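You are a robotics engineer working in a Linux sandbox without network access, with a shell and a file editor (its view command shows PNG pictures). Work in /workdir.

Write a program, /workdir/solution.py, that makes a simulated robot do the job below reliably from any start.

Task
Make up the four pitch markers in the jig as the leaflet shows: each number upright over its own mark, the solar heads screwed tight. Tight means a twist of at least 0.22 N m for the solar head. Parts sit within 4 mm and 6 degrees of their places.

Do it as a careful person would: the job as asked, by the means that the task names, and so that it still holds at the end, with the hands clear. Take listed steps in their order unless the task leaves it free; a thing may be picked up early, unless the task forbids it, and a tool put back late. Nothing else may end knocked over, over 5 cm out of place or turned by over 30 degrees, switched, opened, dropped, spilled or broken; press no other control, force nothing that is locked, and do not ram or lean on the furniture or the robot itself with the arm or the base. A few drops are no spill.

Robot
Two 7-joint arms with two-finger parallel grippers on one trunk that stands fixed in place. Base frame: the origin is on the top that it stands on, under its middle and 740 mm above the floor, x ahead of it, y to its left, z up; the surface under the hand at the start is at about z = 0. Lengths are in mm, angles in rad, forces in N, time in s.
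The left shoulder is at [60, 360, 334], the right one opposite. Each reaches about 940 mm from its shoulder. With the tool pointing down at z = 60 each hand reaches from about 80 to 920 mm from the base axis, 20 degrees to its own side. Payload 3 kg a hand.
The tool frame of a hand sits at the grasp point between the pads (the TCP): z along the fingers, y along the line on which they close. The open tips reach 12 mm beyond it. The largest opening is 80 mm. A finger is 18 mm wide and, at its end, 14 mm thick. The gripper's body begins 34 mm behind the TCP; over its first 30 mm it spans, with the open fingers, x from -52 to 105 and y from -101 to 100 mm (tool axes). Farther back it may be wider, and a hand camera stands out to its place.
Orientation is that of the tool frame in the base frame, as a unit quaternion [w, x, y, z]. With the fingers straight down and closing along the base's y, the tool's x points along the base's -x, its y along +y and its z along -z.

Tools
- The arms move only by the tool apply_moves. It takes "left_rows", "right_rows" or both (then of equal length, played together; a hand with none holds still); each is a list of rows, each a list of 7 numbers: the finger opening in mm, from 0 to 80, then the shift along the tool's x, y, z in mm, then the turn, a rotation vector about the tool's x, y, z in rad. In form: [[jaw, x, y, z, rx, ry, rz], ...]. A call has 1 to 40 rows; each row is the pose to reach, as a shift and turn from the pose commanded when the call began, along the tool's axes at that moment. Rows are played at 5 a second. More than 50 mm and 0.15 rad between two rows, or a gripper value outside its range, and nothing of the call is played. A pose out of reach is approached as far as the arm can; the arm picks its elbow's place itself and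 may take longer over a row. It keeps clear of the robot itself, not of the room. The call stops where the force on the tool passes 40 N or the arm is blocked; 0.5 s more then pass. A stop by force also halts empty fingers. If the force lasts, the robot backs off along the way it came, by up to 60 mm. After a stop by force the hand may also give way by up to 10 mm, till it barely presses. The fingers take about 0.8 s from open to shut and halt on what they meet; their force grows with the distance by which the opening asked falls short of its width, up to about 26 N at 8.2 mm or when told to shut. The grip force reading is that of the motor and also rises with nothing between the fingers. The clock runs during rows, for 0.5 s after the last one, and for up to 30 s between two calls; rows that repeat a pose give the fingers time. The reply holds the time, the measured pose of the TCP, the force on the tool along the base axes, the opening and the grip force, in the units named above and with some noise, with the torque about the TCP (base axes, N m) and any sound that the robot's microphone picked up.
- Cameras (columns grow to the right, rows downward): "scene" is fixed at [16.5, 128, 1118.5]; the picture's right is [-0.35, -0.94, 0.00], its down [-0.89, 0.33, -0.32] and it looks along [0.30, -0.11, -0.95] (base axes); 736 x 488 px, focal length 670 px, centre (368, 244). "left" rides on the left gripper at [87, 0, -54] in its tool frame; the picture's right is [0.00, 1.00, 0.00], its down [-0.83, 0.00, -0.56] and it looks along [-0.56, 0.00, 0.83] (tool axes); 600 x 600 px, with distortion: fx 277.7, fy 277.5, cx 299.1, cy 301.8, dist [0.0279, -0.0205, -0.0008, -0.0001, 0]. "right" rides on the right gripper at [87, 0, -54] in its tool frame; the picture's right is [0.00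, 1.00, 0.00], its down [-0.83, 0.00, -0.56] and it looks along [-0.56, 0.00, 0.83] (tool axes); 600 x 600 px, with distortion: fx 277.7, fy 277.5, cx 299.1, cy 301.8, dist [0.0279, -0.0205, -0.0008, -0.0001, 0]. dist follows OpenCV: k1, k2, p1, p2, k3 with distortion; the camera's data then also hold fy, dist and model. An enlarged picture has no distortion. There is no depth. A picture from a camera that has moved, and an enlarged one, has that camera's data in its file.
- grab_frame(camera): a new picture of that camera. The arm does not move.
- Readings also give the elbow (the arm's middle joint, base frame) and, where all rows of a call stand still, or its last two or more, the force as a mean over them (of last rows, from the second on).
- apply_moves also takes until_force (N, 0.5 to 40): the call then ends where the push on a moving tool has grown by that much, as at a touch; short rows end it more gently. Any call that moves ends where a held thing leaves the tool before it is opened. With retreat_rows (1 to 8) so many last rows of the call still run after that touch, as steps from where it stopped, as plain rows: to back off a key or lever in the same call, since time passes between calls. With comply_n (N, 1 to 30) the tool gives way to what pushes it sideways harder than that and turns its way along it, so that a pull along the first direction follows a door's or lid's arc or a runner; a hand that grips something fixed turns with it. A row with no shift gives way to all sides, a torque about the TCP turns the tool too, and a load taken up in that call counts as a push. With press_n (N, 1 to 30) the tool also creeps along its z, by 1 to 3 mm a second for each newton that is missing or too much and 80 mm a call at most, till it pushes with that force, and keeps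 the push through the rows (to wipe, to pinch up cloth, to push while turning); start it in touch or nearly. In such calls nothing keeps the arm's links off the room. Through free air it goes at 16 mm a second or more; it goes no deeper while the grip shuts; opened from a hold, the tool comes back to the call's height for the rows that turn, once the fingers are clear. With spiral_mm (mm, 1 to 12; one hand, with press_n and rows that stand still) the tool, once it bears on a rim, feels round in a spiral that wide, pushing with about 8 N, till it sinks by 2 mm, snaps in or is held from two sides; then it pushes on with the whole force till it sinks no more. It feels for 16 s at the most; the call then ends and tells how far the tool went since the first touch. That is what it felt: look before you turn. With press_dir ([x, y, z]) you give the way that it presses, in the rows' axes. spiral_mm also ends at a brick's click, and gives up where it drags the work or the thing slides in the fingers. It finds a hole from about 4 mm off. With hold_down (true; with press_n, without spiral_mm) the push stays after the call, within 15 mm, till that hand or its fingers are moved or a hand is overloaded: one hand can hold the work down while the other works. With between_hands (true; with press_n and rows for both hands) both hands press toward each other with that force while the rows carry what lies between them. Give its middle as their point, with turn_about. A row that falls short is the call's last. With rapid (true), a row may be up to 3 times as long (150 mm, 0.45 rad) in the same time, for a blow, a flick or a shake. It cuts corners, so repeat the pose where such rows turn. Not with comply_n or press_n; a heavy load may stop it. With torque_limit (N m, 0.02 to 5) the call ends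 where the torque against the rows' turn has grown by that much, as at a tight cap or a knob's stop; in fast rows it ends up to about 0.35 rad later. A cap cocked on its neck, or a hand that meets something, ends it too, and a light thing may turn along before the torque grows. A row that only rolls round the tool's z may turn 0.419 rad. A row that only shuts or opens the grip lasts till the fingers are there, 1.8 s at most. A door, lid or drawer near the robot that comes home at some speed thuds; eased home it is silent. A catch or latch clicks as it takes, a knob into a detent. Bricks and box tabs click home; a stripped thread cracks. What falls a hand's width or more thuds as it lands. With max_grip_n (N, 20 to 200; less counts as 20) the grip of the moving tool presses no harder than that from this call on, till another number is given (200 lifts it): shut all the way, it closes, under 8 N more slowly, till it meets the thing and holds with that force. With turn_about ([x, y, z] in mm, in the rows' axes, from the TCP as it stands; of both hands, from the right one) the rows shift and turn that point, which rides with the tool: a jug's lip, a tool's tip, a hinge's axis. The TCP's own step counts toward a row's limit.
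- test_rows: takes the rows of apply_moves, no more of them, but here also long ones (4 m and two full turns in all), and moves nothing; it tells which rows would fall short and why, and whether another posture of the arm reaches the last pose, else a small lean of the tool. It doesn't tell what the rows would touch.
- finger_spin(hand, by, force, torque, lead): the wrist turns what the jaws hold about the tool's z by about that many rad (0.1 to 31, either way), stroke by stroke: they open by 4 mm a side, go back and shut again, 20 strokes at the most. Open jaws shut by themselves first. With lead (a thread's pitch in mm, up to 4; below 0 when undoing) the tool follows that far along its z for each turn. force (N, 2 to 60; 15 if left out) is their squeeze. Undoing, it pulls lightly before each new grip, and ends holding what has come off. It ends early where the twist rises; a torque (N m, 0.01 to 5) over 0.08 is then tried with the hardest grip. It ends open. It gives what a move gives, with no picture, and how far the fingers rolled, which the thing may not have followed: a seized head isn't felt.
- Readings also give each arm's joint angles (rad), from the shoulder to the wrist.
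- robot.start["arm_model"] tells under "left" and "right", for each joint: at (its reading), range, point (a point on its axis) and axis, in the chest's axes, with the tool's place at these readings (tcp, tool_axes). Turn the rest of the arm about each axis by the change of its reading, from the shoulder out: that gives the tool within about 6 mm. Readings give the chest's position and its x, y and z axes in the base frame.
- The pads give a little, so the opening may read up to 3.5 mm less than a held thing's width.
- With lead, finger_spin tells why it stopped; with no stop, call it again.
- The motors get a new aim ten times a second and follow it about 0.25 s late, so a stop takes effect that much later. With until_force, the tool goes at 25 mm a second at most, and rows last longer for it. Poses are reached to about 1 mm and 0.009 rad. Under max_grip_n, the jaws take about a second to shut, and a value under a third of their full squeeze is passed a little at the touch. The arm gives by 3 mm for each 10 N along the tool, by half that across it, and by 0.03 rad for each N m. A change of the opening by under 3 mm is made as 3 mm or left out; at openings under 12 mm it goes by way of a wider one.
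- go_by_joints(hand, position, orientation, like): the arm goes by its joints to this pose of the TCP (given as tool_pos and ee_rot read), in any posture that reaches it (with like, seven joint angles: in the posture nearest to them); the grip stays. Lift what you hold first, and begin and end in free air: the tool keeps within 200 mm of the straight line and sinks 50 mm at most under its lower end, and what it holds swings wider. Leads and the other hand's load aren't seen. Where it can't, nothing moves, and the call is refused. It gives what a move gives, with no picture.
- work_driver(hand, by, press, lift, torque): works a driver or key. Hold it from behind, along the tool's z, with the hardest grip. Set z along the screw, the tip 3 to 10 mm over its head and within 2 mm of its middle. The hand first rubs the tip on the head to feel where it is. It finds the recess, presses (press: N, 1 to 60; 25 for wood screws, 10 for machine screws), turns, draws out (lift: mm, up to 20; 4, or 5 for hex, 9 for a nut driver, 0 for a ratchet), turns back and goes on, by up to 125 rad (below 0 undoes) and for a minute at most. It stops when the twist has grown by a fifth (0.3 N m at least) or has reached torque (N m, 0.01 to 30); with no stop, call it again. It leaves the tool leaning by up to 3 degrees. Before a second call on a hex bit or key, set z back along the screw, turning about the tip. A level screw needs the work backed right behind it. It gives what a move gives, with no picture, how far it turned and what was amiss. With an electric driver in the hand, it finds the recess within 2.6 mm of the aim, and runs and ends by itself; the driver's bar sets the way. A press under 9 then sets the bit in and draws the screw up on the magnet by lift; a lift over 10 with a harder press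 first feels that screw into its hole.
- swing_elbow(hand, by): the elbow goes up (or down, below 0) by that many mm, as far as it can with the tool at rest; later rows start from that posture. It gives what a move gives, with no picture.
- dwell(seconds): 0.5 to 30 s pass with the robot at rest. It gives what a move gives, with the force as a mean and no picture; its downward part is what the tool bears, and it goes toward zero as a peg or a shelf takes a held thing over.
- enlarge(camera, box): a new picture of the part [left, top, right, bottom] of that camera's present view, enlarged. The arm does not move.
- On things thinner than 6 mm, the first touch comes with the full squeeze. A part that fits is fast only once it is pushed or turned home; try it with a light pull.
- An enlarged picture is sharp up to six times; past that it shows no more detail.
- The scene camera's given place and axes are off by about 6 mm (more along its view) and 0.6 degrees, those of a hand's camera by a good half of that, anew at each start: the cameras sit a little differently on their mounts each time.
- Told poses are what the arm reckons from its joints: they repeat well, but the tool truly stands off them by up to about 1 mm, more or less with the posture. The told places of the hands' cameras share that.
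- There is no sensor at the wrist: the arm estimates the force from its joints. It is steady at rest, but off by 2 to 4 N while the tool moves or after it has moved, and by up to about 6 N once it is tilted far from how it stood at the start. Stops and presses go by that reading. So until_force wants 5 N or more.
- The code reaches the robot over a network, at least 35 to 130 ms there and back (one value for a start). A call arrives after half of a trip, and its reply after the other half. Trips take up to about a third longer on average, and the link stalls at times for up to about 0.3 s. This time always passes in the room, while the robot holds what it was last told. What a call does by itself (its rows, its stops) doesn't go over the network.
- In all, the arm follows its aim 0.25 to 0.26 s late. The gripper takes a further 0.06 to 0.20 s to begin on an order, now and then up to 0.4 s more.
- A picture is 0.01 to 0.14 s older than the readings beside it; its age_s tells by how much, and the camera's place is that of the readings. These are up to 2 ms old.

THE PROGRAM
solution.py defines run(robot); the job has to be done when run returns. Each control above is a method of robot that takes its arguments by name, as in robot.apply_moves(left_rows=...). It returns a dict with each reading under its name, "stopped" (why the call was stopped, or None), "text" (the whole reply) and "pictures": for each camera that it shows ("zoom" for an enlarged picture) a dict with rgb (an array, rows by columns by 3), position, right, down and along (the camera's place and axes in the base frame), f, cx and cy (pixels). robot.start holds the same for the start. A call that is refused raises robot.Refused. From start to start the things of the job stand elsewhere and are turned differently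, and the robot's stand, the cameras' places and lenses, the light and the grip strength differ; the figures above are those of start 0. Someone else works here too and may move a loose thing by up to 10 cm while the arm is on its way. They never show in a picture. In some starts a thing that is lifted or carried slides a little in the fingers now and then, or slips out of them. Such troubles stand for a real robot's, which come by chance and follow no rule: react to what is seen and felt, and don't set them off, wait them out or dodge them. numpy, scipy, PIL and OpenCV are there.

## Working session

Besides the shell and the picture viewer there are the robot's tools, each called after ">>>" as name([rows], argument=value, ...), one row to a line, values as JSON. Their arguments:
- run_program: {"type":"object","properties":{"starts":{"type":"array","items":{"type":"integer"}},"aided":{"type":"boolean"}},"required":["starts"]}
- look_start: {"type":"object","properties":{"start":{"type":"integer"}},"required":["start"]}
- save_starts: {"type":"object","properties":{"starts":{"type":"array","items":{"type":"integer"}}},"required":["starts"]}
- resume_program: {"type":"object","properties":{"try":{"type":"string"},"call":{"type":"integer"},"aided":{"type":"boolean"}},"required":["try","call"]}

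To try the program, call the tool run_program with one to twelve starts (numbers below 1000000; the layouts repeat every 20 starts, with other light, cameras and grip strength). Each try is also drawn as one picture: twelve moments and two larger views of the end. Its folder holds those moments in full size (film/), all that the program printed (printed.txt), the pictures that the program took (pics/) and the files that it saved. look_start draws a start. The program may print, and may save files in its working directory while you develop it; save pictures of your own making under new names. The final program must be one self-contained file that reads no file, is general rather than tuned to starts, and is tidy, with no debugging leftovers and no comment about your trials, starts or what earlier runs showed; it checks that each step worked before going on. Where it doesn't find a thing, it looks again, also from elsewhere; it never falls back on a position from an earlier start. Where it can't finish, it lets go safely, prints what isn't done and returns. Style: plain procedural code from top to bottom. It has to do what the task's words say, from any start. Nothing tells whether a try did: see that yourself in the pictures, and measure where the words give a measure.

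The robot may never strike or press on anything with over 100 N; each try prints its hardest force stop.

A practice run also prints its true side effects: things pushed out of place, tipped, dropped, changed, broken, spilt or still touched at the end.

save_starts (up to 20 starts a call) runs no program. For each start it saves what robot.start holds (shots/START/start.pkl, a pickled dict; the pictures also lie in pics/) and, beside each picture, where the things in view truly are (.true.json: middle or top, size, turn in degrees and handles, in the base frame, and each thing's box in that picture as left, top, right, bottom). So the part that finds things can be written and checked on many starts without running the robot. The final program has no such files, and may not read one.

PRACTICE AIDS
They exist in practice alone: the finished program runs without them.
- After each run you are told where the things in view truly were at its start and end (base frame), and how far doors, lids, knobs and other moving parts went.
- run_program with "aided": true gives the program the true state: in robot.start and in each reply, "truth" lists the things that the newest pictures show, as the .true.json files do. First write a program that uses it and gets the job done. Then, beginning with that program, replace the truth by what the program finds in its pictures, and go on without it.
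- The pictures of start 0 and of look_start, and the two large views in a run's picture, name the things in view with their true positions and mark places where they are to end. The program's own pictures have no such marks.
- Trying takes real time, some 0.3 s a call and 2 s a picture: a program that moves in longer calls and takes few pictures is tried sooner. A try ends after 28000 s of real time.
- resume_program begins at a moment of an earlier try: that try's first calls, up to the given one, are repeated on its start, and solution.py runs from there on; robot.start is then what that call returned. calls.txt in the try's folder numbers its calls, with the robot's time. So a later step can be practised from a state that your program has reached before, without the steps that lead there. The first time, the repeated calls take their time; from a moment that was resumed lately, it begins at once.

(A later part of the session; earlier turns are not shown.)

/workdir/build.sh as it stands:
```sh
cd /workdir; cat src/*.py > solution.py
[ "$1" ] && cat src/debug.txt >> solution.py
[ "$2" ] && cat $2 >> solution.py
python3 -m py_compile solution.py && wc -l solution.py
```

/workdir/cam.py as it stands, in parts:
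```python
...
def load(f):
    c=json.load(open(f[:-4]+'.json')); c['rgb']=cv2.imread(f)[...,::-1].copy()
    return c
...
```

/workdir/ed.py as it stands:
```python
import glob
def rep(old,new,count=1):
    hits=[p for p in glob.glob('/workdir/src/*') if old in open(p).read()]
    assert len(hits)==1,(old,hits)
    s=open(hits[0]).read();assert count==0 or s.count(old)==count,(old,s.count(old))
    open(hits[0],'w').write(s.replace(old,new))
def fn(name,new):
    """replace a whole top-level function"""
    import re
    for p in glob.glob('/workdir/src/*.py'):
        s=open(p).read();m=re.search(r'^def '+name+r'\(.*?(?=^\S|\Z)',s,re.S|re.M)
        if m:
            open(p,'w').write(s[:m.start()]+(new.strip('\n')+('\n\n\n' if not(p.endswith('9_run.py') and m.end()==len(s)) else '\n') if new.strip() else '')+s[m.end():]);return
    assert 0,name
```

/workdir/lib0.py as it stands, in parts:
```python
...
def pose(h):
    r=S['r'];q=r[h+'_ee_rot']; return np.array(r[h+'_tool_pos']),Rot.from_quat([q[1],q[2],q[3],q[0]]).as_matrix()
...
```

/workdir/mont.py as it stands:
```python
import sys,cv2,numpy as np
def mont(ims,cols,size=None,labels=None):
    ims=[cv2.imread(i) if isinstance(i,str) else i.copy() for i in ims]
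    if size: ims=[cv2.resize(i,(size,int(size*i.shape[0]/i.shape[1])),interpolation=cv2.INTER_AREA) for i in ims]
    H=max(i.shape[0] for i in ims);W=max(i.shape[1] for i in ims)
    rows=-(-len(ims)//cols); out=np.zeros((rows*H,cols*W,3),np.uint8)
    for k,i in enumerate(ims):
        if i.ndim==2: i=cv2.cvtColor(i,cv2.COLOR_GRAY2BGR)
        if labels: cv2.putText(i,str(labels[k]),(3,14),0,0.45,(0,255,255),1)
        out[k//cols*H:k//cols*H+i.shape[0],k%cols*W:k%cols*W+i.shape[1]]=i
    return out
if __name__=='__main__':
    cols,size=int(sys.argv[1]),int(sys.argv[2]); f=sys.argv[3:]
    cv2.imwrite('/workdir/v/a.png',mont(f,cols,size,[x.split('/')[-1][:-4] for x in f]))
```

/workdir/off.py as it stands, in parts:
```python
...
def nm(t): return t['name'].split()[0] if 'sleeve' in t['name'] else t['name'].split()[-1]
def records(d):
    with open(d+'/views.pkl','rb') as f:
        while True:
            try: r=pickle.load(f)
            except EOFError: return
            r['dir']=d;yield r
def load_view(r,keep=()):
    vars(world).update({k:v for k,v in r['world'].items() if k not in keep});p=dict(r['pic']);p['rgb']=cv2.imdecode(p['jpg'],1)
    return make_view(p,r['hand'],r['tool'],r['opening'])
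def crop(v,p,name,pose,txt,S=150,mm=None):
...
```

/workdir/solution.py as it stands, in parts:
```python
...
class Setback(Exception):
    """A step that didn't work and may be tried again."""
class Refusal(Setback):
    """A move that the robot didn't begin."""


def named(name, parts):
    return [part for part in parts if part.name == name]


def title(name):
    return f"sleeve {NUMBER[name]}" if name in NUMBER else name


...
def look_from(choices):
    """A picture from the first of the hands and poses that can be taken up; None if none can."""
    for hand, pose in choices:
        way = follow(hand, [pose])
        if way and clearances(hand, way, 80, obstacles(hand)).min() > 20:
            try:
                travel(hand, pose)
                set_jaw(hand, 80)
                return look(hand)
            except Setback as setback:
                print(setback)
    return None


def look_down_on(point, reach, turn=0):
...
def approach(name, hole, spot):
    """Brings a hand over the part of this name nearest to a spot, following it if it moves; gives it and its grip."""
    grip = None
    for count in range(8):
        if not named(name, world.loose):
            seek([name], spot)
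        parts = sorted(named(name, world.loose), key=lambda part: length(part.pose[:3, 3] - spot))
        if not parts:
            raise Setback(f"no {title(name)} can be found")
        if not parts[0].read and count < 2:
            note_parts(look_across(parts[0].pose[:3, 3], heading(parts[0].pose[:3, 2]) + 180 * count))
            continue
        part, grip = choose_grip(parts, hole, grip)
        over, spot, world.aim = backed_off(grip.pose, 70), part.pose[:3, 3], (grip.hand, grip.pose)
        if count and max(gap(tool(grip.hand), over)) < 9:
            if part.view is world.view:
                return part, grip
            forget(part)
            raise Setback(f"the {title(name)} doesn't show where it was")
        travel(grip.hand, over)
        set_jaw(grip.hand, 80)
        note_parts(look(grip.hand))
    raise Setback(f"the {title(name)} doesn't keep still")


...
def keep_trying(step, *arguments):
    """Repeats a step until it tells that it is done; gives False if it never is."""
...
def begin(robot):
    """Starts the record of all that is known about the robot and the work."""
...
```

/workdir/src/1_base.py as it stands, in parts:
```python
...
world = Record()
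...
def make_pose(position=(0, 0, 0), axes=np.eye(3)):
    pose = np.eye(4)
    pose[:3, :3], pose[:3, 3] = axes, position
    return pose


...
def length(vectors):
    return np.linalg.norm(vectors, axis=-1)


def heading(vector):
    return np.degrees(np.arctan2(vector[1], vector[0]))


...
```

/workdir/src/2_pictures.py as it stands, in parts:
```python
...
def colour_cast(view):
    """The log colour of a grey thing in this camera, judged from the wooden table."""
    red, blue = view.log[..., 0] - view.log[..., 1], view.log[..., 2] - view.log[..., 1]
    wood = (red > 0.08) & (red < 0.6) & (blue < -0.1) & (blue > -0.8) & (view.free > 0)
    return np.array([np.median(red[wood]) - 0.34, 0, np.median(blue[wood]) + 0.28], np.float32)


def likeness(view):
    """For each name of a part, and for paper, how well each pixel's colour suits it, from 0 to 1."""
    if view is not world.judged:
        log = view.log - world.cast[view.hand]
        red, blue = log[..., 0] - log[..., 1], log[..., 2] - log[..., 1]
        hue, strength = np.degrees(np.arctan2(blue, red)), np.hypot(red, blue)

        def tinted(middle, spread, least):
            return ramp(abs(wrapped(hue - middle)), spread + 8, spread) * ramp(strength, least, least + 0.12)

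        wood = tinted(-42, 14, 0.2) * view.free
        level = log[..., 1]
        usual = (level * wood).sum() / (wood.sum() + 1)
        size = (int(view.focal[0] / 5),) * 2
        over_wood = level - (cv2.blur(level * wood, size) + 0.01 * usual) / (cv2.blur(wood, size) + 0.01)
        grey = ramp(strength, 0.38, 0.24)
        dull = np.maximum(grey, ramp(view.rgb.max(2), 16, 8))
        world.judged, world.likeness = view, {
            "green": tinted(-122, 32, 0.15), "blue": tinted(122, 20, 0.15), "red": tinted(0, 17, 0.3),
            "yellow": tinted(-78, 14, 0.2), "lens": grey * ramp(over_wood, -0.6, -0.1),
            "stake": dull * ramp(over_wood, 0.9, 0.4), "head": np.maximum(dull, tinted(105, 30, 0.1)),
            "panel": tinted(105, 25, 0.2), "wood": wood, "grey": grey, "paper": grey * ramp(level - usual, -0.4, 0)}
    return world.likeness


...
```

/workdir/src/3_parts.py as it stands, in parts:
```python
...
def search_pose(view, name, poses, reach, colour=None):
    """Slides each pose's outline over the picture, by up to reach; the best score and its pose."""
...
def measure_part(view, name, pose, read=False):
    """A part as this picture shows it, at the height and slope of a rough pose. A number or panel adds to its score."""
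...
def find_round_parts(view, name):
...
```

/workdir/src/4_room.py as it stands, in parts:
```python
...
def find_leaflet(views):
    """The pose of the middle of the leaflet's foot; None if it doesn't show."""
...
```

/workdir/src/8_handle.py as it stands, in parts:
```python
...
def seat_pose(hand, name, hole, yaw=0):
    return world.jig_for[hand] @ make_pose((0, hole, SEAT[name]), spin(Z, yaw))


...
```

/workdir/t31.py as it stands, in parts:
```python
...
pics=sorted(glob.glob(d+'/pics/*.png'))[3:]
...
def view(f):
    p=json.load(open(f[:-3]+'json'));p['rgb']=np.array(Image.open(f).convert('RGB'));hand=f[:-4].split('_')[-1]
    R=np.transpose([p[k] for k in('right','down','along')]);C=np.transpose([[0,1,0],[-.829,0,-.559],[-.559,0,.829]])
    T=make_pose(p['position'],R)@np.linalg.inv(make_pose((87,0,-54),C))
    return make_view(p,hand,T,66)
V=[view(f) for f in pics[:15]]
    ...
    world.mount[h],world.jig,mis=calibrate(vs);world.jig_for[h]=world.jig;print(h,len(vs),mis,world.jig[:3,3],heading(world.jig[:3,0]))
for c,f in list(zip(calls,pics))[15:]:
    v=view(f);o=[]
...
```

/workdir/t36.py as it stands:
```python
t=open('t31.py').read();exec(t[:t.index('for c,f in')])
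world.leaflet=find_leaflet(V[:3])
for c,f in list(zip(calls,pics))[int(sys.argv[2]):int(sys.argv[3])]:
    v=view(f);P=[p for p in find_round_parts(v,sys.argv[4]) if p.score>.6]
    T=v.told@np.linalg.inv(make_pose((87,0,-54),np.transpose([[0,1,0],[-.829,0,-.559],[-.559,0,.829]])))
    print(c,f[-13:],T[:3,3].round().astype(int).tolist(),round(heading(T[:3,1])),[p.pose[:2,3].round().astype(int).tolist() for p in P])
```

```bash
cd /workdir && export OMP_NUM_THREADS=1; python t36.py runs/039_start114 36 72 lens | cut -c1-110 | head -40; python - <<'E'
import cv2,numpy as np,glob
from mont import mont
P=sorted(glob.glob('runs/039_start114/pics/*.png'));k=P.index('runs/039_start114/pics/497_right.png')
ims=[cv2.resize((255*(cv2.imread(n)/255)**.7).astype(np.uint8),(400,400)) for n in['runs/040_start119/pics/177_left.png']+P[k-2:k]]
cv2.imwrite('m.png',mont(ims,3))
E
```

```text
left 6 0.4833036602951265 [ 374.16469173 -219.41812207   49.98636155] 0.058871697061097086
right 6 0.49573198055829404 [ 374.1022922  -219.67969505   49.88900234] 0.005054178384172907
221 /257_left.png [383, -344, 162] 139 [[564, -426], [539, -258]]
224 /260_left.png [338, -355, 208] 90 [[263, -523], [564, -426], [539, -258]]
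230 267_right.png [540, -258, 94] 105 [[538, -259]]
243 281_right.png [374, -84, 179] 125 []
247 285_right.png [565, -425, 92] 90 [[563, -427]]
257 296_right.png [435, -198, 288] 90 [[262, -523], [107, -517]]
262 /301_left.png [566, -68, 95] 90 [[566, -68]]
276 /316_left.png [364, -165, 178] 50 []
281 321_right.png [262, -523, 94] -180 [[262, -524]]
296 337_right.png [390, -286, 173] -140 []
300 342_right.png [108, -518, 94] 15 [[106, -518]]
307 349_right.png [113, -539, 289] 16 [[164, -504]]
310 352_right.png [166, -505, 94] 30 [[164, -503]]
326 369_right.png [411, -353, 163] 90 []
329 372_right.png [445, -429, 83] 90 []
344 388_right.png [375, -83, 200] 90 []
351 396_right.png [374, -84, 145] 119 []
357 402_right.png [470, -539, 84] 90 []
371 417_right.png [374, -174, 200] 130 []
377 424_right.png [374, -174, 146] 175 []
382 429_right.png [374, -174, 146] 177 []
387 434_right.png [374, -174, 146] 179 []
392 440_right.png [374, -174, 146] -176 []
397 445_right.png [374, -175, 146] -173 []
404 452_right.png [341, -614, 83] 60 []
418 466_right.png [375, -264, 200] 120 []
424 473_right.png [375, -263, 145] 140 []
429 478_right.png [375, -263, 145] 145 []
436 485_right.png [730, -453, 88] 135 []
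438 487_right.png [730, -453, 88] 135 []
440 489_right.png [730, -453, 88] 135 []
444 494_right.png [711, -451, 289] -98 []
447 497_right.png [578, -466, 289] -101 []
451 501_right.png [729, -456, 87] -45 []
453 503_right.png [729, -456, 87] -45 []
455 505_right.png [729, -456, 87] -45 []
```

View /workdir/m.png

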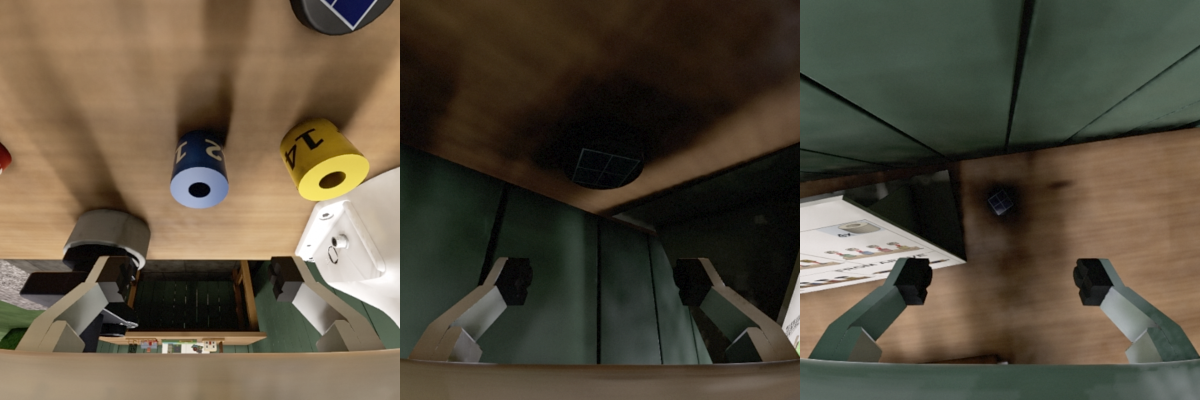

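```bash
cd /workdir && export OMP_NUM_THREADS=1; cat > t37.py <<'E'
t=open('t31.py').read();exec(t[:t.index('for c,f in')])
world.leaflet=find_leaflet(V[:3]);print(world.cast)
v=view(d+'/pics/177_left.png');p=make_pose((135,-122,25))
print(search_pose(v,'blue',[p],6)[0],measure_part(v,'blue',p).score,colour_cast(v))
for u in ((275,270),(300,215),(230,270),(300,330)):
    l=v.log[u[1],u[0]]-world.cast['left'];print(u,v.rgb[u[1],u[0]].round(),heading((l[0]-l[1],l[2]-l[1])).round(),np.hypot(l[0]-l[1],l[2]-l[1]).round(2))
L=likeness(v);cv2.imwrite('m.png',np.hstack([cv2.resize(np.dstack([L['blue'],L['wood'],L['grey']])*255,(400,400)).astype(np.uint8),crop(v,p[:3,3],'blue',p,'',400)]))
E
python t37.py runs/040_start119
```

```text
left 6 0.49107905718209577 [323.71359454  29.85335909  50.00847758] 0.003989425505148147
right 6 0.4977160062012263 [324.24869875  29.54922967  49.99450912] -0.0540228468167149
{'left': array([-0.07614455,  0.        , -0.08780691], dtype=float32), 'right': array([-0.06061468,  0.        , -0.11033055], dtype=float32)}
0.15260556498941089 0.4066684123605325 [-0.05056366  0.         -0.09562632]
(275, 270) [129. 141. 174.] 91.0 0.28
(300, 215) [ 3.  5. 11.] 99.0 0.39
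(230, 270) [130.  97.  66.] -36.0 0.42
(300, 330) [145. 109.  76.] -35.0 0.41
```

View /workdir/m.png

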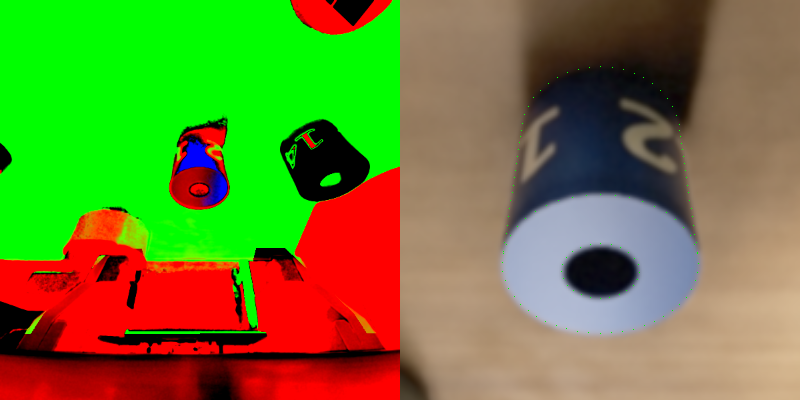

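```bash
cd /workdir && export OMP_NUM_THREADS=1; cat > t38.py <<'E'
import off
from off import *
src=open('src/2_pictures.py').read()
exec(src.replace('tinted(122, 20, 0.15)',sys.argv[1]),vars(off))
T,F=[],[]
for d in sorted(glob.glob('runs/035*')):
    for r in list(records(d))[3:]:
        v=load_view(r)
        if world.leaflet is None or len(world.jig_for)<2: continue
        t=[t['centre'] for t in r['truth'] if nm(t)=='blue']
        for p in off.find_round_parts(v,'blue'):
            ray=np.linspace(v.pose[:3,3],p.pose[:3,3],100)
            if t and length(p.pose[:3,3]-t[0])<15: T.append(p.score)
            elif not t or length(ray-t[0]).min()>35: F.append(p.score)
print(sys.argv[1],'true',len(T),(np.array(T)>.6).sum(),np.percentile(T,[5,25,50]).round(2),'false',len(F),np.sort(F)[-8:].round(2))
sys.argv=['','runs/040_start119'];t=open('t31.py').read();exec(t[:t.index('for c,f in')].replace('print(h','(h'))
print(off.measure_part(view(d+'/pics/177_left.png'),'blue',make_pose((135,-122,25))).score)
E
python t38.py "tinted(122, 20, 0.15)" & python t38.py "tinted(114, 28, 0.15)"; wait
```

```text
tinted(122, 20, 0.15) true 17 16 [0.71 1.   1.09] false 1 [0.28]
0.4066684123605325
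tinted(114, 28, 0.15) true 20 18 [0.34 0.94 1.1 ] false 15 [0.32 0.33 0.33 0.34 0.34 0.35 0.35 0.35]
1.086636777401911
```

```bash
cd /workdir && export OMP_NUM_THREADS=1; cat > t39.py <<'E'
import off
from off import *
W=sys.argv[1]
exec(open('src/2_pictures.py').read().replace('tinted(122, 20, 0.15)',W),vars(off))
TT,FF=[],[];code=open('t31.py').read();code=code[:code.index('for c,f in')].replace('print(h','(h')
for dd in sorted(glob.glob('runs/03[789]*')+glob.glob('runs/040*')):
    sys.argv=['',dd]
    try: exec(code)
    except Exception as e: print(dd,'skipped');continue
    world.leaflet=find_leaflet(V[:3]);world.upset={'blue'}
    n=int(dd.split('start')[1])%20;J=[json.load(open(f)) for f in glob.glob(f'shots/{n}/pics/*.true.json')]
    J=[t for j in J for l in j.values() if isinstance(l,list) for t in l if isinstance(t,dict) and 'blue' in t.get('name','')]
    if not J: continue
    c=np.array(J[0].get('centre') or J[0]['middle'])
    for v in V+[view(f) for f in pics[-14:]]:
        for p in off.find_round_parts(v,'blue'):
            e=v.pose[:3,3];ray=np.linspace(e,p.pose[:3,3],100)
            if length(p.pose[:3,3]-c)<20: TT.append(p.score)
            elif length(ray-seat_pose('left','blue',45)[:3,3]).min()>35: FF.append(p.score)
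print(W,'true',len(TT),(np.array(TT)>.6).sum(),np.percentile(TT,[5,25,50]).round(2),'false',len(FF),np.sort(FF)[-8:].round(2))
E
python t39.py "tinted(122, 20, 0.15)" & python t39.py "tinted(114, 28, 0.15)"; wait
```

```text
tinted(122, 20, 0.15) true 264 254 [0.69 0.91 1.05] false 2 [0.31 0.35]
tinted(114, 28, 0.15) true 277 257 [0.45 0.89 1.09] false 101 [0.4  0.4  0.4  0.41 0.41 0.42 0.47 0.48]
```

```bash
cd /workdir && export OMP_NUM_THREADS=1 && python - <<'E'
from ed import *
rep('tinted(122, 20, 0.15)','tinted(116, 26, 0.15)')
rep('''    """A move that the robot didn't begin."""
''','''    """A move that the robot didn't begin."""


class Loss(Setback):
    """A part for which the whole table has been searched in vain."""
''')
rep('raise Setback(f"no {title(name)} can be found")','raise Loss(f"no {title(name)} can be found")')
rep('''            print(setback)
            world.failed +=''','''            print(setback)
            if isinstance(setback, Loss):
                break
            world.failed +=''')
E
./build.sh && awk 'length>120' solution.py; diff solution.py v/clean_v3.py; cp solution.py v/clean_v4.py; md5sum solution.py; python t37.py runs/040_start119 | sed -n 4p
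python - <<'E'
import solution as s
n=[]
def step():
    n.append(1);raise s.Loss('no lens can be found')
print(s.keep_trying(step),len(n))
E
```

```text
1552 solution.py
62,65d61
< class Loss(Setback):
<     """A part for which the whole table has been searched in vain."""
< 
< 
253c249
<             "green": tinted(-122, 32, 0.15), "blue": tinted(116, 26, 0.15), "red": tinted(0, 17, 0.3),
---
>             "green": tinted(-122, 32, 0.15), "blue": tinted(122, 20, 0.15), "red": tinted(0, 17, 0.3),
1261c1257
<             raise Loss(f"no {title(name)} can be found")
---
>             raise Setback(f"no {title(name)} can be found")
1482,1483d1477
<             if isinstance(setback, Loss):
<                 break
f666a7ccb8091d646aea37dcc8089bad  solution.py
0.7764369041042022 1.0781696607544247 [-0.05056366  0.         -0.09562632]
no lens can be found
False 1
```

>>> run_program(starts=[238,239,220,221,222,224])

```text
start 238: the program ran to its end; ended at 1197 s after 462 calls; force stops 0; side effects: none; picture: runs/041_start238/film.png
truly, at the start (base frame, mm): marker stake middle [311.0, 406.0, 28.0], turned -89.0 degrees; green number sleeve middle [156.0, -95.0, 25.0], turned 149.0 degrees; marker lens middle [656.0, -320.0, 14.0], turned -103.0 degrees; marker stake middle [312.0, 356.0, 28.0], turned -89.0 degrees; blue number sleeve middle [142.0, 116.0, 25.0], turned -144.0 degrees; marker lens middle [578.0, -315.0, 14.0], turned -81.0 degrees; marker stake middle [313.0, 306.0, 28.0], turned -89.0 degrees; red number sleeve middle [498.0, 30.0, 25.0], turned 148.0 degrees; marker lens middle [510.0, -324.0, 14.0], turned -28.0 degrees; marker stake middle [313.0, 256.0, 28.0], turned -89.0 degrees; yellow number sleeve middle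 [489.0, 146.0, 25.0], turned 109.0 degrees; marker lens middle [464.0, -121.0, 14.0], turned -26.0 degrees; solar head middle [372.0, -380.0, 9.0], turned -14.0 degrees; solar head middle [187.0, -295.0, 9.0], turned 35.0 degrees; solar head middle [472.0, -212.0, 9.0], turned -125.0 degrees; solar head middle [476.0, -401.0, 9.0], turned 85.0 degrees
truly, at the end (base frame, mm): green number sleeve middle [374.0, 114.0, 80.0], turned -91.0 degrees; marker lens middle [375.0, -155.0, 119.0], turned -162.0 degrees; marker stake middle [374.0, -65.0, 73.0], turned 88.0 degrees; blue number sleeve middle [374.0, 25.0, 80.0], turned 152.0 degrees; marker lens middle [374.0, -65.0, 119.0], turned -77.0 degrees; marker stake middle [374.0, 25.0, 73.0], turned 2.0 degrees; red number sleeve middle [375.0, -65.0, 80.0], turned 151.0 degrees; marker lens middle [374.0, 26.0, 119.0], turned -24.0 degrees; marker stake middle [374.0, 115.0, 73.0], turned -90.0 degrees; yellow number sleeve middle [374.0, -155.0, 80.0], turned 29.0 degrees; marker lens middle [373.0, 115.0, 119.0], turned 156.0 degrees; solar head middle [374.0, 25.0, 142.0], turned -85.0 degrees; solar head middle [374.0, -155.0, 142.0], turned -58.0 degrees; solar head middle [374.0, 115.0, 142.0], turned 23.0 degrees; solar head middle [374.0, -65.0, 142.0], turned 92.0 degrees

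start 239: the program ran to its end; ended at 1120 s after 432 calls; force stops 0; side effects: none; picture: runs/041_start239/film.png
truly, at the start (base frame, mm): marker stake middle [317.0, 410.0, 28.0], turned -54.0 degrees; green number sleeve middle [189.0, -27.0, 25.0], turned 50.0 degrees; marker lens middle [229.0, -337.0, 14.0], turned 84.0 degrees; marker stake middle [347.0, 369.0, 28.0], turned -54.0 degrees; blue number sleeve middle [135.0, -122.0, 25.0], turned 38.0 degrees; marker lens middle [397.0, -325.0, 14.0], turned 148.0 degrees; marker stake middle [376.0, 329.0, 28.0], turned -54.0 degrees; red number sleeve middle [138.0, 77.0, 25.0], turned -29.0 degrees; marker lens middle [494.0, -320.0, 14.0], turned 21.0 degrees; marker stake middle [406.0, 289.0, 28.0], turned -54.0 degrees; yellow number sleeve middle [145.0, -217.0, 25.0], turned 32.0 degrees; marker lens middle [382.0, -439.0, 14.0], turned -52.0 degrees; solar head middle [301.0, -390.0, 9.0], turned 98.0 degrees; solar head middle [409.0, -206.0, 9.0], turned -38.0 degrees; solar head middle [436.0, -30.0, 9.0], turned -72.0 degrees; solar head middle [246.0, -194.0, 9.0], turned -116.0 degrees
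truly, at the end (base frame, mm): green number sleeve middle [324.0, 165.0, 80.0], turned 150.0 degrees; marker lens middle [324.0, 75.0, 119.0], turned 123.0 degrees; marker stake middle [324.0, -15.0, 73.0], turned 91.0 degrees; blue number sleeve middle [324.0, 74.0, 80.0], turned 151.0 degrees; marker lens middle [324.0, 164.0, 119.0], turned -88.0 degrees; marker stake middle [324.0, 75.0, 73.0], turned 89.0 degrees; red number sleeve middle [324.0, -15.0, 80.0], turned -87.0 degrees; marker lens middle [325.0, -15.0, 119.0], turned 22.0 degrees; marker stake middle [324.0, 165.0, 73.0], turned 91.0 degrees; yellow number sleeve middle [324.0, -105.0, 80.0], turned -91.0 degrees; marker lens middle [325.0, -105.0, 119.0], turned -52.0 degrees; solar head middle [324.0, -105.0, 142.0], turned 149.0 degrees; solar head middle [324.0, -15.0, 142.0], turned -70.0 degrees; solar head middle [324.0, 165.0, 142.0], turned -62.0 degrees; solar head middle [324.0, 75.0, 142.0], turned -87.0 degrees

start 220: the program ran to its end; ended at 1169 s after 456 calls; force stops 0; side effects: none; picture: runs/041_start220/film.png
truly, at the start (base frame, mm): marker stake middle [377.0, 381.0, 28.0], turned -53.0 degrees; green number sleeve middle [532.0, 0.0, 25.0], turned 60.0 degrees; marker lens middle [323.0, -391.0, 14.0], turned -91.0 degrees; marker stake middle [407.0, 341.0, 28.0], turned -53.0 degrees; blue number sleeve middle [293.0, -103.0, 25.0], turned -79.0 degrees; marker lens middle [468.0, -73.0, 14.0], turned 126.0 degrees; marker stake middle [437.0, 301.0, 28.0], turned -53.0 degrees; red number sleeve middle [322.0, -519.0, 25.0], turned 80.0 degrees; marker lens middle [229.0, -315.0, 14.0], turned -81.0 degrees; marker stake middle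 [468.0, 261.0, 28.0], turned -53.0 degrees; yellow number sleeve middle [155.0, 221.0, 25.0], turned -131.0 degrees; marker lens middle [573.0, -239.0, 14.0], turned 72.0 degrees; solar head middle [276.0, -199.0, 9.0], turned 90.0 degrees; solar head middle [452.0, -211.0, 9.0], turned -128.0 degrees; solar head middle [428.0, -326.0, 9.0], turned 99.0 degrees; solar head middle [514.0, -392.0, 9.0], turned 24.0 degrees
truly, at the end (base frame, mm): marker stake middle [374.0, -155.0, 73.0], turned 0.0 degrees; green number sleeve middle [373.0, 115.0, 80.0], turned 150.0 degrees; marker lens middle [374.0, -155.0, 119.0], turned -49.0 degrees; blue number sleeve middle [375.0, 26.0, 80.0], turned -88.0 degrees; marker lens middle [374.0, 115.0, 119.0], turned -54.0 degrees; red number sleeve middle [374.0, -65.0, 80.0], turned 32.0 degrees; marker lens middle [374.0, -65.0, 119.0], turned -38.0 degrees; yellow number sleeve middle [374.0, -155.0, 80.0], turned -91.0 degrees; marker lens middle [375.0, 25.0, 119.0], turned 50.0 degrees; solar head middle [374.0, 115.0, 142.0], turned -71.0 degrees; solar head middle [374.0, 25.0, 142.0], turned -176.0 degrees; solar head middle [374.0, -65.0, 142.0], turned 112.0 degrees; solar head middle [374.0, -155.0, 142.0], turned 9.0 degrees

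start 221: the program ran to its end; ended at 1163 s after 444 calls; force stops 0; side effects: none; picture: runs/041_start221/film.png
truly, at the start (base frame, mm): marker stake middle [441.0, 352.0, 28.0], turned -70.0 degrees; green number sleeve middle [448.0, 64.0, 25.0], turned 34.0 degrees; marker lens middle [528.0, -182.0, 14.0], turned -25.0 degrees; marker stake middle [458.0, 305.0, 28.0], turned -70.0 degrees; blue number sleeve middle [291.0, 54.0, 25.0], turned 152.0 degrees; marker lens middle [428.0, -446.0, 14.0], turned 132.0 degrees; marker stake middle [475.0, 258.0, 28.0], turned -70.0 degrees; red number sleeve middle [434.0, -275.0, 25.0], turned -93.0 degrees; marker lens middle [542.0, -68.0, 14.0], turned -95.0 degrees; marker stake middle [493.0, 211.0, 28.0], turned -70.0 degrees; yellow number sleeve middle [277.0, 234.0, 25.0], turned 124.0 degrees; marker lens middle [363.0, -350.0, 14.0], turned -55.0 degrees; solar head middle [267.0, -261.0, 9.0], turned 39.0 degrees; solar head middle [443.0, -71.0, 9.0], turned -57.0 degrees; solar head middle [514.0, -254.0, 9.0], turned -88.0 degrees; solar head middle [554.0, -343.0, 9.0], turned -45.0 degrees
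truly, at the end (base frame, mm): marker stake middle [374.0, -155.0, 73.0], turned -4.0 degrees; green number sleeve middle [375.0, 115.0, 80.0], turned -89.0 degrees; blue number sleeve middle [374.0, 25.0, 80.0], turned -91.0 degrees; marker lens middle [374.0, -155.0, 119.0], turned 110.0 degrees; red number sleeve middle [374.0, -66.0, 80.0], turned -89.0 degrees; yellow number sleeve middle [374.0, -155.0, 80.0], turned 149.0 degrees; marker lens middle [374.0, -65.0, 119.0], turned 5.0 degrees; solar head middle [374.0, 25.0, 142.0], turned -18.0 degrees; solar head middle [374.0, 115.0, 142.0], turned -9.0 degrees; solar head middle [374.0, -65.0, 142.0], turned -115.0 degrees; solar head middle [374.0, -155.0, 142.0], turned -39.0 degrees
the sleeve 13 sits the wrong way round

start 222: the program ran to its end; ended at 1159 s after 462 calls; force stops 0; side effects: none; picture: runs/041_start222/film.png
truly, at the start (base frame, mm): marker stake middle [401.0, 500.0, 28.0], turned -90.0 degrees; green number sleeve middle [182.0, 238.0, 25.0], turned 128.0 degrees; marker lens middle [485.0, -160.0, 14.0], turned -26.0 degrees; marker stake middle [401.0, 450.0, 28.0], turned -90.0 degrees; blue number sleeve middle [267.0, 21.0, 25.0], turned -172.0 degrees; marker lens middle [655.0, -240.0, 14.0], turned -44.0 degrees; marker stake middle [401.0, 400.0, 28.0], turned -90.0 degrees; red number sleeve middle [164.0, 18.0, 25.0], turned -90.0 degrees; marker lens middle [550.0, -71.0, 14.0], turned 86.0 degrees; marker stake middle [401.0, 350.0, 28.0], turned -90.0 degrees; yellow number sleeve middle [268.0, -199.0, 25.0], turned -62.0 degrees; marker lens middle [424.0, 108.0, 14.0], turned -21.0 degrees; solar head middle [231.0, -371.0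, 9.0], turned -83.0 degrees; solar head middle [530.0, 67.0, 9.0], turned 69.0 degrees; solar head middle [394.0, -161.0, 9.0], turned -128.0 degrees; solar head middle [495.0, -331.0, 9.0], turned -136.0 degrees
truly, at the end (base frame, mm): green number sleeve middle [374.0, 216.0, 80.0], turned -90.0 degrees; blue number sleeve middle [374.0, 125.0, 80.0], turned -90.0 degrees; red number sleeve middle [374.0, 36.0, 80.0], turned 152.0 degrees; yellow number sleeve middle [374.0, -55.0, 80.0], turned 26.0 degrees; marker lens middle [374.0, -55.0, 119.0], turned 178.0 degrees; solar head middle [374.0, -54.0, 142.0], turned -75.0 degrees; solar head middle [374.0, 215.0, 142.0], turned 76.0 degrees; solar head middle [374.0, 125.0, 142.0], turned -138.0 degrees; solar head middle [374.0, 35.0, 142.0], turned -125.0 degrees
the sleeve 12 sits the wrong way round

start 224: the program ran to its end; ended at 1118 s after 430 calls; force stops 0; side effects: none; picture: runs/041_start224/film.png
truly, at the start (base frame, mm): marker stake middle [433.0, 424.0, 28.0], turned -67.0 degrees; green number sleeve middle [427.0, -261.0, 25.0], turned 34.0 degrees; marker lens middle [517.0, -223.0, 14.0], turned -161.0 degrees; marker stake middle [452.0, 377.0, 28.0], turned -67.0 degrees; blue number sleeve middle [443.0, 24.0, 25.0], turned -99.0 degrees; marker lens middle [276.0, -90.0, 14.0], turned 111.0 degrees; marker stake middle [471.0, 331.0, 28.0], turned -67.0 degrees; red number sleeve middle [265.0, 34.0, 25.0], turned 146.0 degrees; marker lens middle [482.0, -48.0, 14.0], turned 77.0 degrees; marker stake middle [490.0, 285.0, 28.0], turned -67.0 degrees; yellow number sleeve middle [506.0, 156.0, 25.0], turned 4.0 degrees; marker lens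 middle [567.0, -295.0, 14.0], turned -107.0 degrees; solar head middle [234.0, -204.0, 9.0], turned 172.0 degrees; solar head middle [166.0, -115.0, 9.0], turned 91.0 degrees; solar head middle [316.0, -290.0, 9.0], turned 40.0 degrees; solar head middle [470.0, -413.0, 9.0], turned 104.0 degrees
truly, at the end (base frame, mm): marker stake middle [374.0, -155.0, 73.0], turned -1.0 degrees; green number sleeve middle [374.0, 115.0, 80.0], turned 31.0 degrees; marker lens middle [374.0, -65.0, 119.0], turned 176.0 degrees; blue number sleeve middle [374.0, 26.0, 80.0], turned 149.0 degrees; marker lens middle [374.0, 25.0, 119.0], turned 92.0 degrees; marker stake middle [374.0, 25.0, 73.0], turned 91.0 degrees; red number sleeve middle [373.0, -65.0, 80.0], turned 147.0 degrees; marker lens middle [374.0, 115.0, 119.0], turned -142.0 degrees; marker stake middle [374.0, 115.0, 73.0], turned -179.0 degrees; yellow number sleeve middle [374.0, -156.0, 80.0], turned 31.0 degrees; marker lens middle [374.0, -156.0, 119.0], turned -107.0 degrees; solar head middle [374.0, 25.0, 142.0], turned -110.0 degrees; solar head middle [374.0, 115.0, 142.0], turned 163.0 degrees; solar head middle [374.0, -65.0, 142.0], turned 65.0 degrees; solar head middle [374.0, -155.0, 142.0], turned 107.0 degrees
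```

>>> run_program(starts=[226,227,228,229,230,234])

```text
start 226: the program ran to its end; ended at 1155 s after 438 calls; force stops 0; side effects: none; picture: runs/042_start226/film.png
truly, at the start (base frame, mm): marker stake middle [267.0, 365.0, 28.0], turned -55.0 degrees; green number sleeve middle [318.0, -98.0, 25.0], turned -87.0 degrees; marker lens middle [188.0, -42.0, 14.0], turned 61.0 degrees; marker stake middle [296.0, 324.0, 28.0], turned -55.0 degrees; blue number sleeve middle [268.0, 0.0, 25.0], turned -127.0 degrees; marker lens middle [299.0, -189.0, 14.0], turned -34.0 degrees; marker stake middle [325.0, 283.0, 28.0], turned -55.0 degrees; red number sleeve middle [311.0, -432.0, 25.0], turned 38.0 degrees; marker lens middle [563.0, -295.0, 14.0], turned 127.0 degrees; marker stake middle [354.0, 243.0, 28.0], turned -55.0 degrees; yellow number sleeve middle [500.0, 48.0, 25.0], turned -76.0 degrees; marker lens middle [293.0, -298.0, 14.0], turned -110.0 degrees; solar head middle [216.0, -196.0, 9.0], turned -152.0 degrees; solar head middle [496.0, -186.0, 9.0], turned 9.0 degrees; solar head middle [457.0, -342.0, 9.0], turned 101.0 degrees; solar head middle [608.0, -430.0, 9.0], turned 110.0 degrees
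truly, at the end (base frame, mm): green number sleeve middle [374.0, 115.0, 80.0], turned 30.0 degrees; marker stake middle [374.0, -65.0, 73.0], turned 93.0 degrees; blue number sleeve middle [374.0, 26.0, 80.0], turned 150.0 degrees; marker lens middle [374.0, 26.0, 119.0], turned 126.0 degrees; red number sleeve middle [373.0, -65.0, 80.0], turned 30.0 degrees; marker lens middle [374.0, -155.0, 119.0], turned 91.0 degrees; yellow number sleeve middle [375.0, -154.0, 80.0], turned -90.0 degrees; marker lens middle [374.0, -64.0, 119.0], turned 14.0 degrees; solar head middle [374.0, 25.0, 142.0], turned -121.0 degrees; solar head middle [373.0, 115.0, 142.0], turned 134.0 degrees; solar head middle [374.0, -65.0, 142.0], turned 108.0 degrees; solar head middle [374.0, -155.0, 142.0], turned 136.0 degrees

start 227: the program ran to its end; ended at 1529 s after 600 calls; force stops 0; side effects: none; picture: runs/042_start227/film.png
truly, at the start (base frame, mm): marker stake middle [404.0, 290.0, 28.0], turned -102.0 degrees; green number sleeve middle [71.0, 170.0, 25.0], turned 42.0 degrees; marker lens middle [166.0, -250.0, 14.0], turned -160.0 degrees; marker stake middle [394.0, 241.0, 28.0], turned -102.0 degrees; blue number sleeve middle [175.0, 172.0, 25.0], turned 175.0 degrees; marker lens middle [249.0, -371.0, 14.0], turned -64.0 degrees; marker stake middle [384.0, 192.0, 28.0], turned -102.0 degrees; red number sleeve middle [101.0, 53.0, 25.0], turned -111.0 degrees; marker lens middle [412.0, -65.0, 14.0], turned 158.0 degrees; marker stake middle [374.0, 143.0, 28.0], turned -102.0 degrees; yellow number sleeve middle [424.0, 9.0, 25.0], turned -62.0 degrees; marker lens middle [365.0, -532.0, 14.0], turned -177.0 degrees; solar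 head middle [36.0, -209.0, 9.0], turned 65.0 degrees; solar head middle [330.0, -362.0, 9.0], turned -174.0 degrees; solar head middle [437.0, -306.0, 9.0], turned -4.0 degrees; solar head middle [416.0, -146.0, 9.0], turned -155.0 degrees
truly, at the end (base frame, mm): green number sleeve middle [275.0, 65.0, 80.0], turned 150.0 degrees; marker lens middle [274.0, -205.0, 119.0], turned 155.0 degrees; marker stake middle [274.0, -115.0, 73.0], turned 90.0 degrees; blue number sleeve middle [274.0, -25.0, 80.0], turned 151.0 degrees; marker lens middle [274.0, -25.0, 119.0], turned -81.0 degrees; marker stake middle [274.0, -25.0, 73.0], turned 4.0 degrees; red number sleeve middle [274.0, -114.0, 80.0], turned 150.0 degrees; marker lens middle [275.0, 65.0, 119.0], turned 177.0 degrees; marker stake middle [274.0, 65.0, 73.0], turned 89.0 degrees; yellow number sleeve middle [274.0, -205.0, 80.0], turned -90.0 degrees; marker lens middle [275.0, -115.0, 119.0], turned 161.0 degrees; solar head middle [274.0, -205.0, 142.0], turned -13.0 degrees; solar head middle [274.0, -115.0, 142.0], turned -131.0 degrees; solar head middle [274.0, -25.0, 142.0], turned 47.0 degrees; solar head middle [274.0, 65.0, 142.0], turned -151.0 degrees
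the sleeve 11 sits the wrong way round
the right arm has no free way
the head slipped out of the fingers

start 228: the program ran to its end; ended at 1166 s after 459 calls; force stops 0; side effects: none; picture: runs/042_start228/film.png
truly, at the start (base frame, mm): marker stake middle [298.0, 336.0, 28.0], turned -129.0 degrees; green number sleeve middle [203.0, -196.0, 25.0], turned -158.0 degrees; marker lens middle [283.0, -116.0, 14.0], turned -38.0 degrees; marker stake middle [266.0, 298.0, 28.0], turned -129.0 degrees; blue number sleeve middle [503.0, 156.0, 25.0], turned -146.0 degrees; marker lens middle [449.0, 79.0, 14.0], turned -64.0 degrees; marker stake middle [235.0, 259.0, 28.0], turned -129.0 degrees; red number sleeve middle [464.0, -220.0, 25.0], turned 167.0 degrees; marker lens middle [141.0, -75.0, 14.0], turned -178.0 degrees; marker stake middle [203.0, 220.0, 28.0], turned -129.0 degrees; yellow number sleeve middle [183.0, 60.0, 25.0], turned -108.0 degrees; marker lens middle [404.0, -308.0, 14.0], turned -28.0 degrees; solar head middle [264.0, -338.0, 9.0], turned -39.0 degrees; solar head middle [550.0, -294.0, 9.0], turned -95.0 degrees; solar head middle [488.0, -13.0, 9.0], turned -79.0 degrees; solar head middle [443.0, -107.0, 9.0], turned 84.0 degrees
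truly, at the end (base frame, mm): green number sleeve middle [374.0, 216.0, 80.0], turned -89.0 degrees; blue number sleeve middle [375.0, 124.0, 80.0], turned -90.0 degrees; red number sleeve middle [374.0, 35.0, 80.0], turned 151.0 degrees; yellow number sleeve middle [374.0, -55.0, 80.0], turned 150.0 degrees; marker lens middle [374.0, -55.0, 119.0], turned 14.0 degrees; solar head middle [374.0, -55.0, 142.0], turned 73.0 degrees; solar head middle [374.0, 35.0, 142.0], turned -88.0 degrees; solar head middle [374.0, 215.0, 142.0], turned 144.0 degrees; solar head middle [374.0, 125.0, 142.0], turned 86.0 degrees
the head doesn't show where it was

start 229: the program ran to its end; ended at 1148 s after 433 calls; force stops 0; side effects: none; picture: runs/042_start229/film.png
truly, at the start (base frame, mm): marker stake middle [443.0, 323.0, 28.0], turned -95.0 degrees; green number sleeve middle [114.0, -121.0, 25.0], turned -39.0 degrees; marker lens middle [426.0, -456.0, 14.0], turned -129.0 degrees; marker stake middle [438.0, 273.0, 28.0], turned -95.0 degrees; blue number sleeve middle [202.0, 121.0, 25.0], turned -48.0 degrees; marker lens middle [89.0, -228.0, 14.0], turned 58.0 degrees; marker stake middle [434.0, 223.0, 28.0], turned -95.0 degrees; red number sleeve middle [263.0, -353.0, 25.0], turned 33.0 degrees; marker lens middle [436.0, -182.0, 14.0], turned 99.0 degrees; marker stake middle [430.0, 173.0, 28.0], turned -95.0 degrees; yellow number sleeve middle [198.0, -64.0, 25.0], turned -51.0 degrees; marker lens middle [343.0, -459.0, 14.0], turned -105.0 degrees; solar head middle [211.0, -224.0, 9.0], turned -5.0 degrees; solar head middle [528.0, -313.0, 9.0], turned -92.0 degrees; solar head middle [389.0, -321.0, 9.0],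 turned -85.0 degrees; solar head middle [441.0, -548.0, 9.0], turned -141.0 degrees
truly, at the end (base frame, mm): green number sleeve middle [324.0, 65.0, 80.0], turned 149.0 degrees; marker lens middle [324.0, -205.0, 119.0], turned -89.0 degrees; marker stake middle [324.0, -115.0, 73.0], turned 91.0 degrees; blue number sleeve middle [324.0, -25.0, 80.0], turned -88.0 degrees; marker lens middle [324.0, -25.0, 119.0], turned -20.0 degrees; marker stake middle [324.0, -25.0, 73.0], turned 91.0 degrees; red number sleeve middle [324.0, -115.0, 80.0], turned 150.0 degrees; marker lens middle [323.0, 65.0, 119.0], turned -120.0 degrees; marker stake middle [324.0, 65.0, 73.0], turned 93.0 degrees; yellow number sleeve middle [324.0, -205.0, 80.0], turned 29.0 degrees; marker lens middle [324.0, -115.0, 119.0], turned -105.0 degrees; solar head middle [324.0, 65.0, 142.0], turned -75.0 degrees; solar head middle [324.0, -115.0, 142.0], turned -103.0 degrees; solar head middle [324.0, -25.0, 142.0], turned -30.0 degrees; solar head middle [324.0, -205.0, 142.0], turned -137.0 degrees
the right hand fell short: out of reach

start 230: the program ran to its end; ended at 1150 s after 442 calls; force stops 1, the hardest at 40 N; side effects: none; picture: runs/042_start230/film.png
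truly, at the start (base frame, mm): marker stake middle [309.0, 349.0, 28.0], turned -125.0 degrees; green number sleeve middle [233.0, 115.0, 25.0], turned 130.0 degrees; marker lens middle [144.0, -162.0, 14.0], turned 163.0 degrees; marker stake middle [281.0, 308.0, 28.0], turned -125.0 degrees; blue number sleeve middle [264.0, -42.0, 25.0], turned 10.0 degrees; marker lens middle [313.0, -334.0, 14.0], turned -66.0 degrees; marker stake middle [252.0, 267.0, 28.0], turned -125.0 degrees; red number sleeve middle [496.0, 101.0, 25.0], turned -90.0 degrees; marker lens middle [608.0, -201.0, 14.0], turned 113.0 degrees; marker stake middle [224.0, 225.0, 28.0], turned -125.0 degrees; yellow number sleeve middle [479.0, 305.0, 25.0], turned 51.0 degrees; marker lens middle [340.0, -120.0, 14.0], turned 7.0 degrees; solar head middle [385.0, -195.0, 9.0], turned -82.0 degrees; solar head middle [487.0, -32.0, 9.0], turned 103.0 degrees; solar head middle [412.0, -333.0, 9.0], turned 89.0 degrees; solar head middle [522.0, -352.0, 9.0], turned -156.0 degrees
truly, at the end (base frame, mm): marker stake middle [374.0, -55.0, 73.0], turned 1.0 degrees; green number sleeve middle [374.0, 215.0, 80.0], turned 151.0 degrees; marker lens middle [374.0, 125.0, 119.0], turned -135.0 degrees; marker stake middle [374.0, 215.0, 73.0], turned -179.0 degrees; blue number sleeve middle [373.0, 126.0, 80.0], turned -90.0 degrees; marker lens middle [374.0, -54.0, 119.0], turned -8.0 degrees; red number sleeve middle [374.0, 35.0, 80.0], turned -90.0 degrees; marker lens middle [374.0, 35.0, 119.0], turned 93.0 degrees; yellow number sleeve middle [374.0, -55.0, 80.0], turned 150.0 degrees; marker lens middle [374.0, 215.0, 119.0], turned 147.0 degrees; solar head middle [374.0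, 125.0, 142.0], turned -95.0 degrees; solar head middle [374.0, 215.0, 142.0], turned -30.0 degrees; solar head middle [374.0, 35.0, 142.0], turned 96.0 degrees; solar head middle [374.0, -55.0, 142.0], turned -151.0 degrees

start 234: the program ran to its end; ended at 1172 s after 459 calls; force stops 0; side effects: none; picture: runs/042_start234/film.png
truly, at the start (base frame, mm): marker stake middle [317.0, 214.0, 28.0], turned -121.0 degrees; green number sleeve middle [247.0, -117.0, 25.0], turned -21.0 degrees; marker lens middle [563.0, -427.0, 14.0], turned 103.0 degrees; marker stake middle [291.0, 171.0, 28.0], turned -121.0 degrees; blue number sleeve middle [472.0, -132.0, 25.0], turned 35.0 degrees; marker lens middle [539.0, -259.0, 14.0], turned 167.0 degrees; marker stake middle [266.0, 128.0, 28.0], turned -121.0 degrees; red number sleeve middle [463.0, -251.0, 25.0], turned 12.0 degrees; marker lens middle [263.0, -523.0, 14.0], turned -47.0 degrees; marker stake middle [240.0, 85.0, 28.0], turned -121.0 degrees; yellow number sleeve middle [262.0, -371.0, 25.0], turned -19.0 degrees; solar head middle [446.0, -430.0, 9.0], turned -141.0 degrees; solar head middle [339.0, -614.0, 9.0], turned 106.0 degrees; solar head middle [469.0, -540.0, 9.0], turned 110.0 degrees; solar head middle [730.0, -454.0, 9.0], turned -153.0 degrees; marker leaflet middle [700.0, -153.0, 133.0], turned -87.0 degrees
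truly, at the end (base frame, mm): green number sleeve middle [374.0, -85.0, 80.0], turned 30.0 degrees; blue number sleeve middle [374.0, -175.0, 80.0], turned 151.0 degrees; red number sleeve middle [374.0, -264.0, 80.0], turned 147.0 degrees; yellow number sleeve middle [375.0, -355.0, 80.0], turned 30.0 degrees; marker lens middle [374.0, -355.0, 119.0], turned 146.0 degrees; solar head middle [374.0, -84.0, 142.0], turned -152.0 degrees; solar head middle [375.0, -265.0, 142.0], turned 179.0 degrees; solar head middle [374.0, -175.0, 142.0], turned 138.0 degrees; solar head middle [374.0, -355.0, 142.0], turned -60.0 degrees
the head doesn't show where it was
```

```bash
cd /workdir; python - <<'E'
import glob,json,cv2,numpy as np
from mont import mont
ims=[]
for d in sorted(glob.glob('runs/04[12]*')):
    S={}
    for f in sorted(glob.glob(d+'/pics/*.png'))[40:]:
        j=json.load(open(f[:-3]+'json'));p=np.array(j['position']);a=np.array(j['along'])
        if abs(p[2]-200)<5 and abs(a[2]+.83)<.02:
            t=p[:2]+87*a[:2]/np.hypot(*a[:2])
            k=next((k for k in S if abs(k-t[1])<20),t[1]);S[k]=f
    assert len(S)==4,(d,S)
    for f in S.values():
        im=cv2.resize((255*(cv2.imread(f)[190:440,175:425][::-1,::-1]/255)**.7).astype(np.uint8),(120,120));cv2.putText(im,d[-3:],(2,114),0,.4,(0,255,255));ims.append(im)
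cv2.imwrite('m.png',mont(ims,8))
for d in('038_start110','042_start230'):
    C=[l.split() for l in open(f'runs/{d}/calls.txt')];segs=[[]];t=0
    for c in C:
        if c[3]=='apply_moves': segs[-1].append('%.1f'%(float(c[1])-t))
        if c[3]=='finger_spin': segs[-1].append('SPIN%d'%(float(c[1])-t))
        if c[3]=='grab_frame': segs[-1].insert(0,'#'+c[0]);segs.append([])
        t=float(c[1])
    print(d);[print(' ',*s) for s in segs if len(s)>6 or any('SPIN' in x for x in s)]
E
```

```text
Traceback (most recent call last):
  File "<stdin>", line 11, in <module>
AssertionError: ('runs/041_start222', {np.float64(215.26168931317352): 'runs/041_start222/pics/389_left.png', np.float64(124.66686670977153): 'runs/041_start222/pics/422_left.png', np.float64(-55.979053608526904): 'runs/041_start222/pics/508_left.png'})
```

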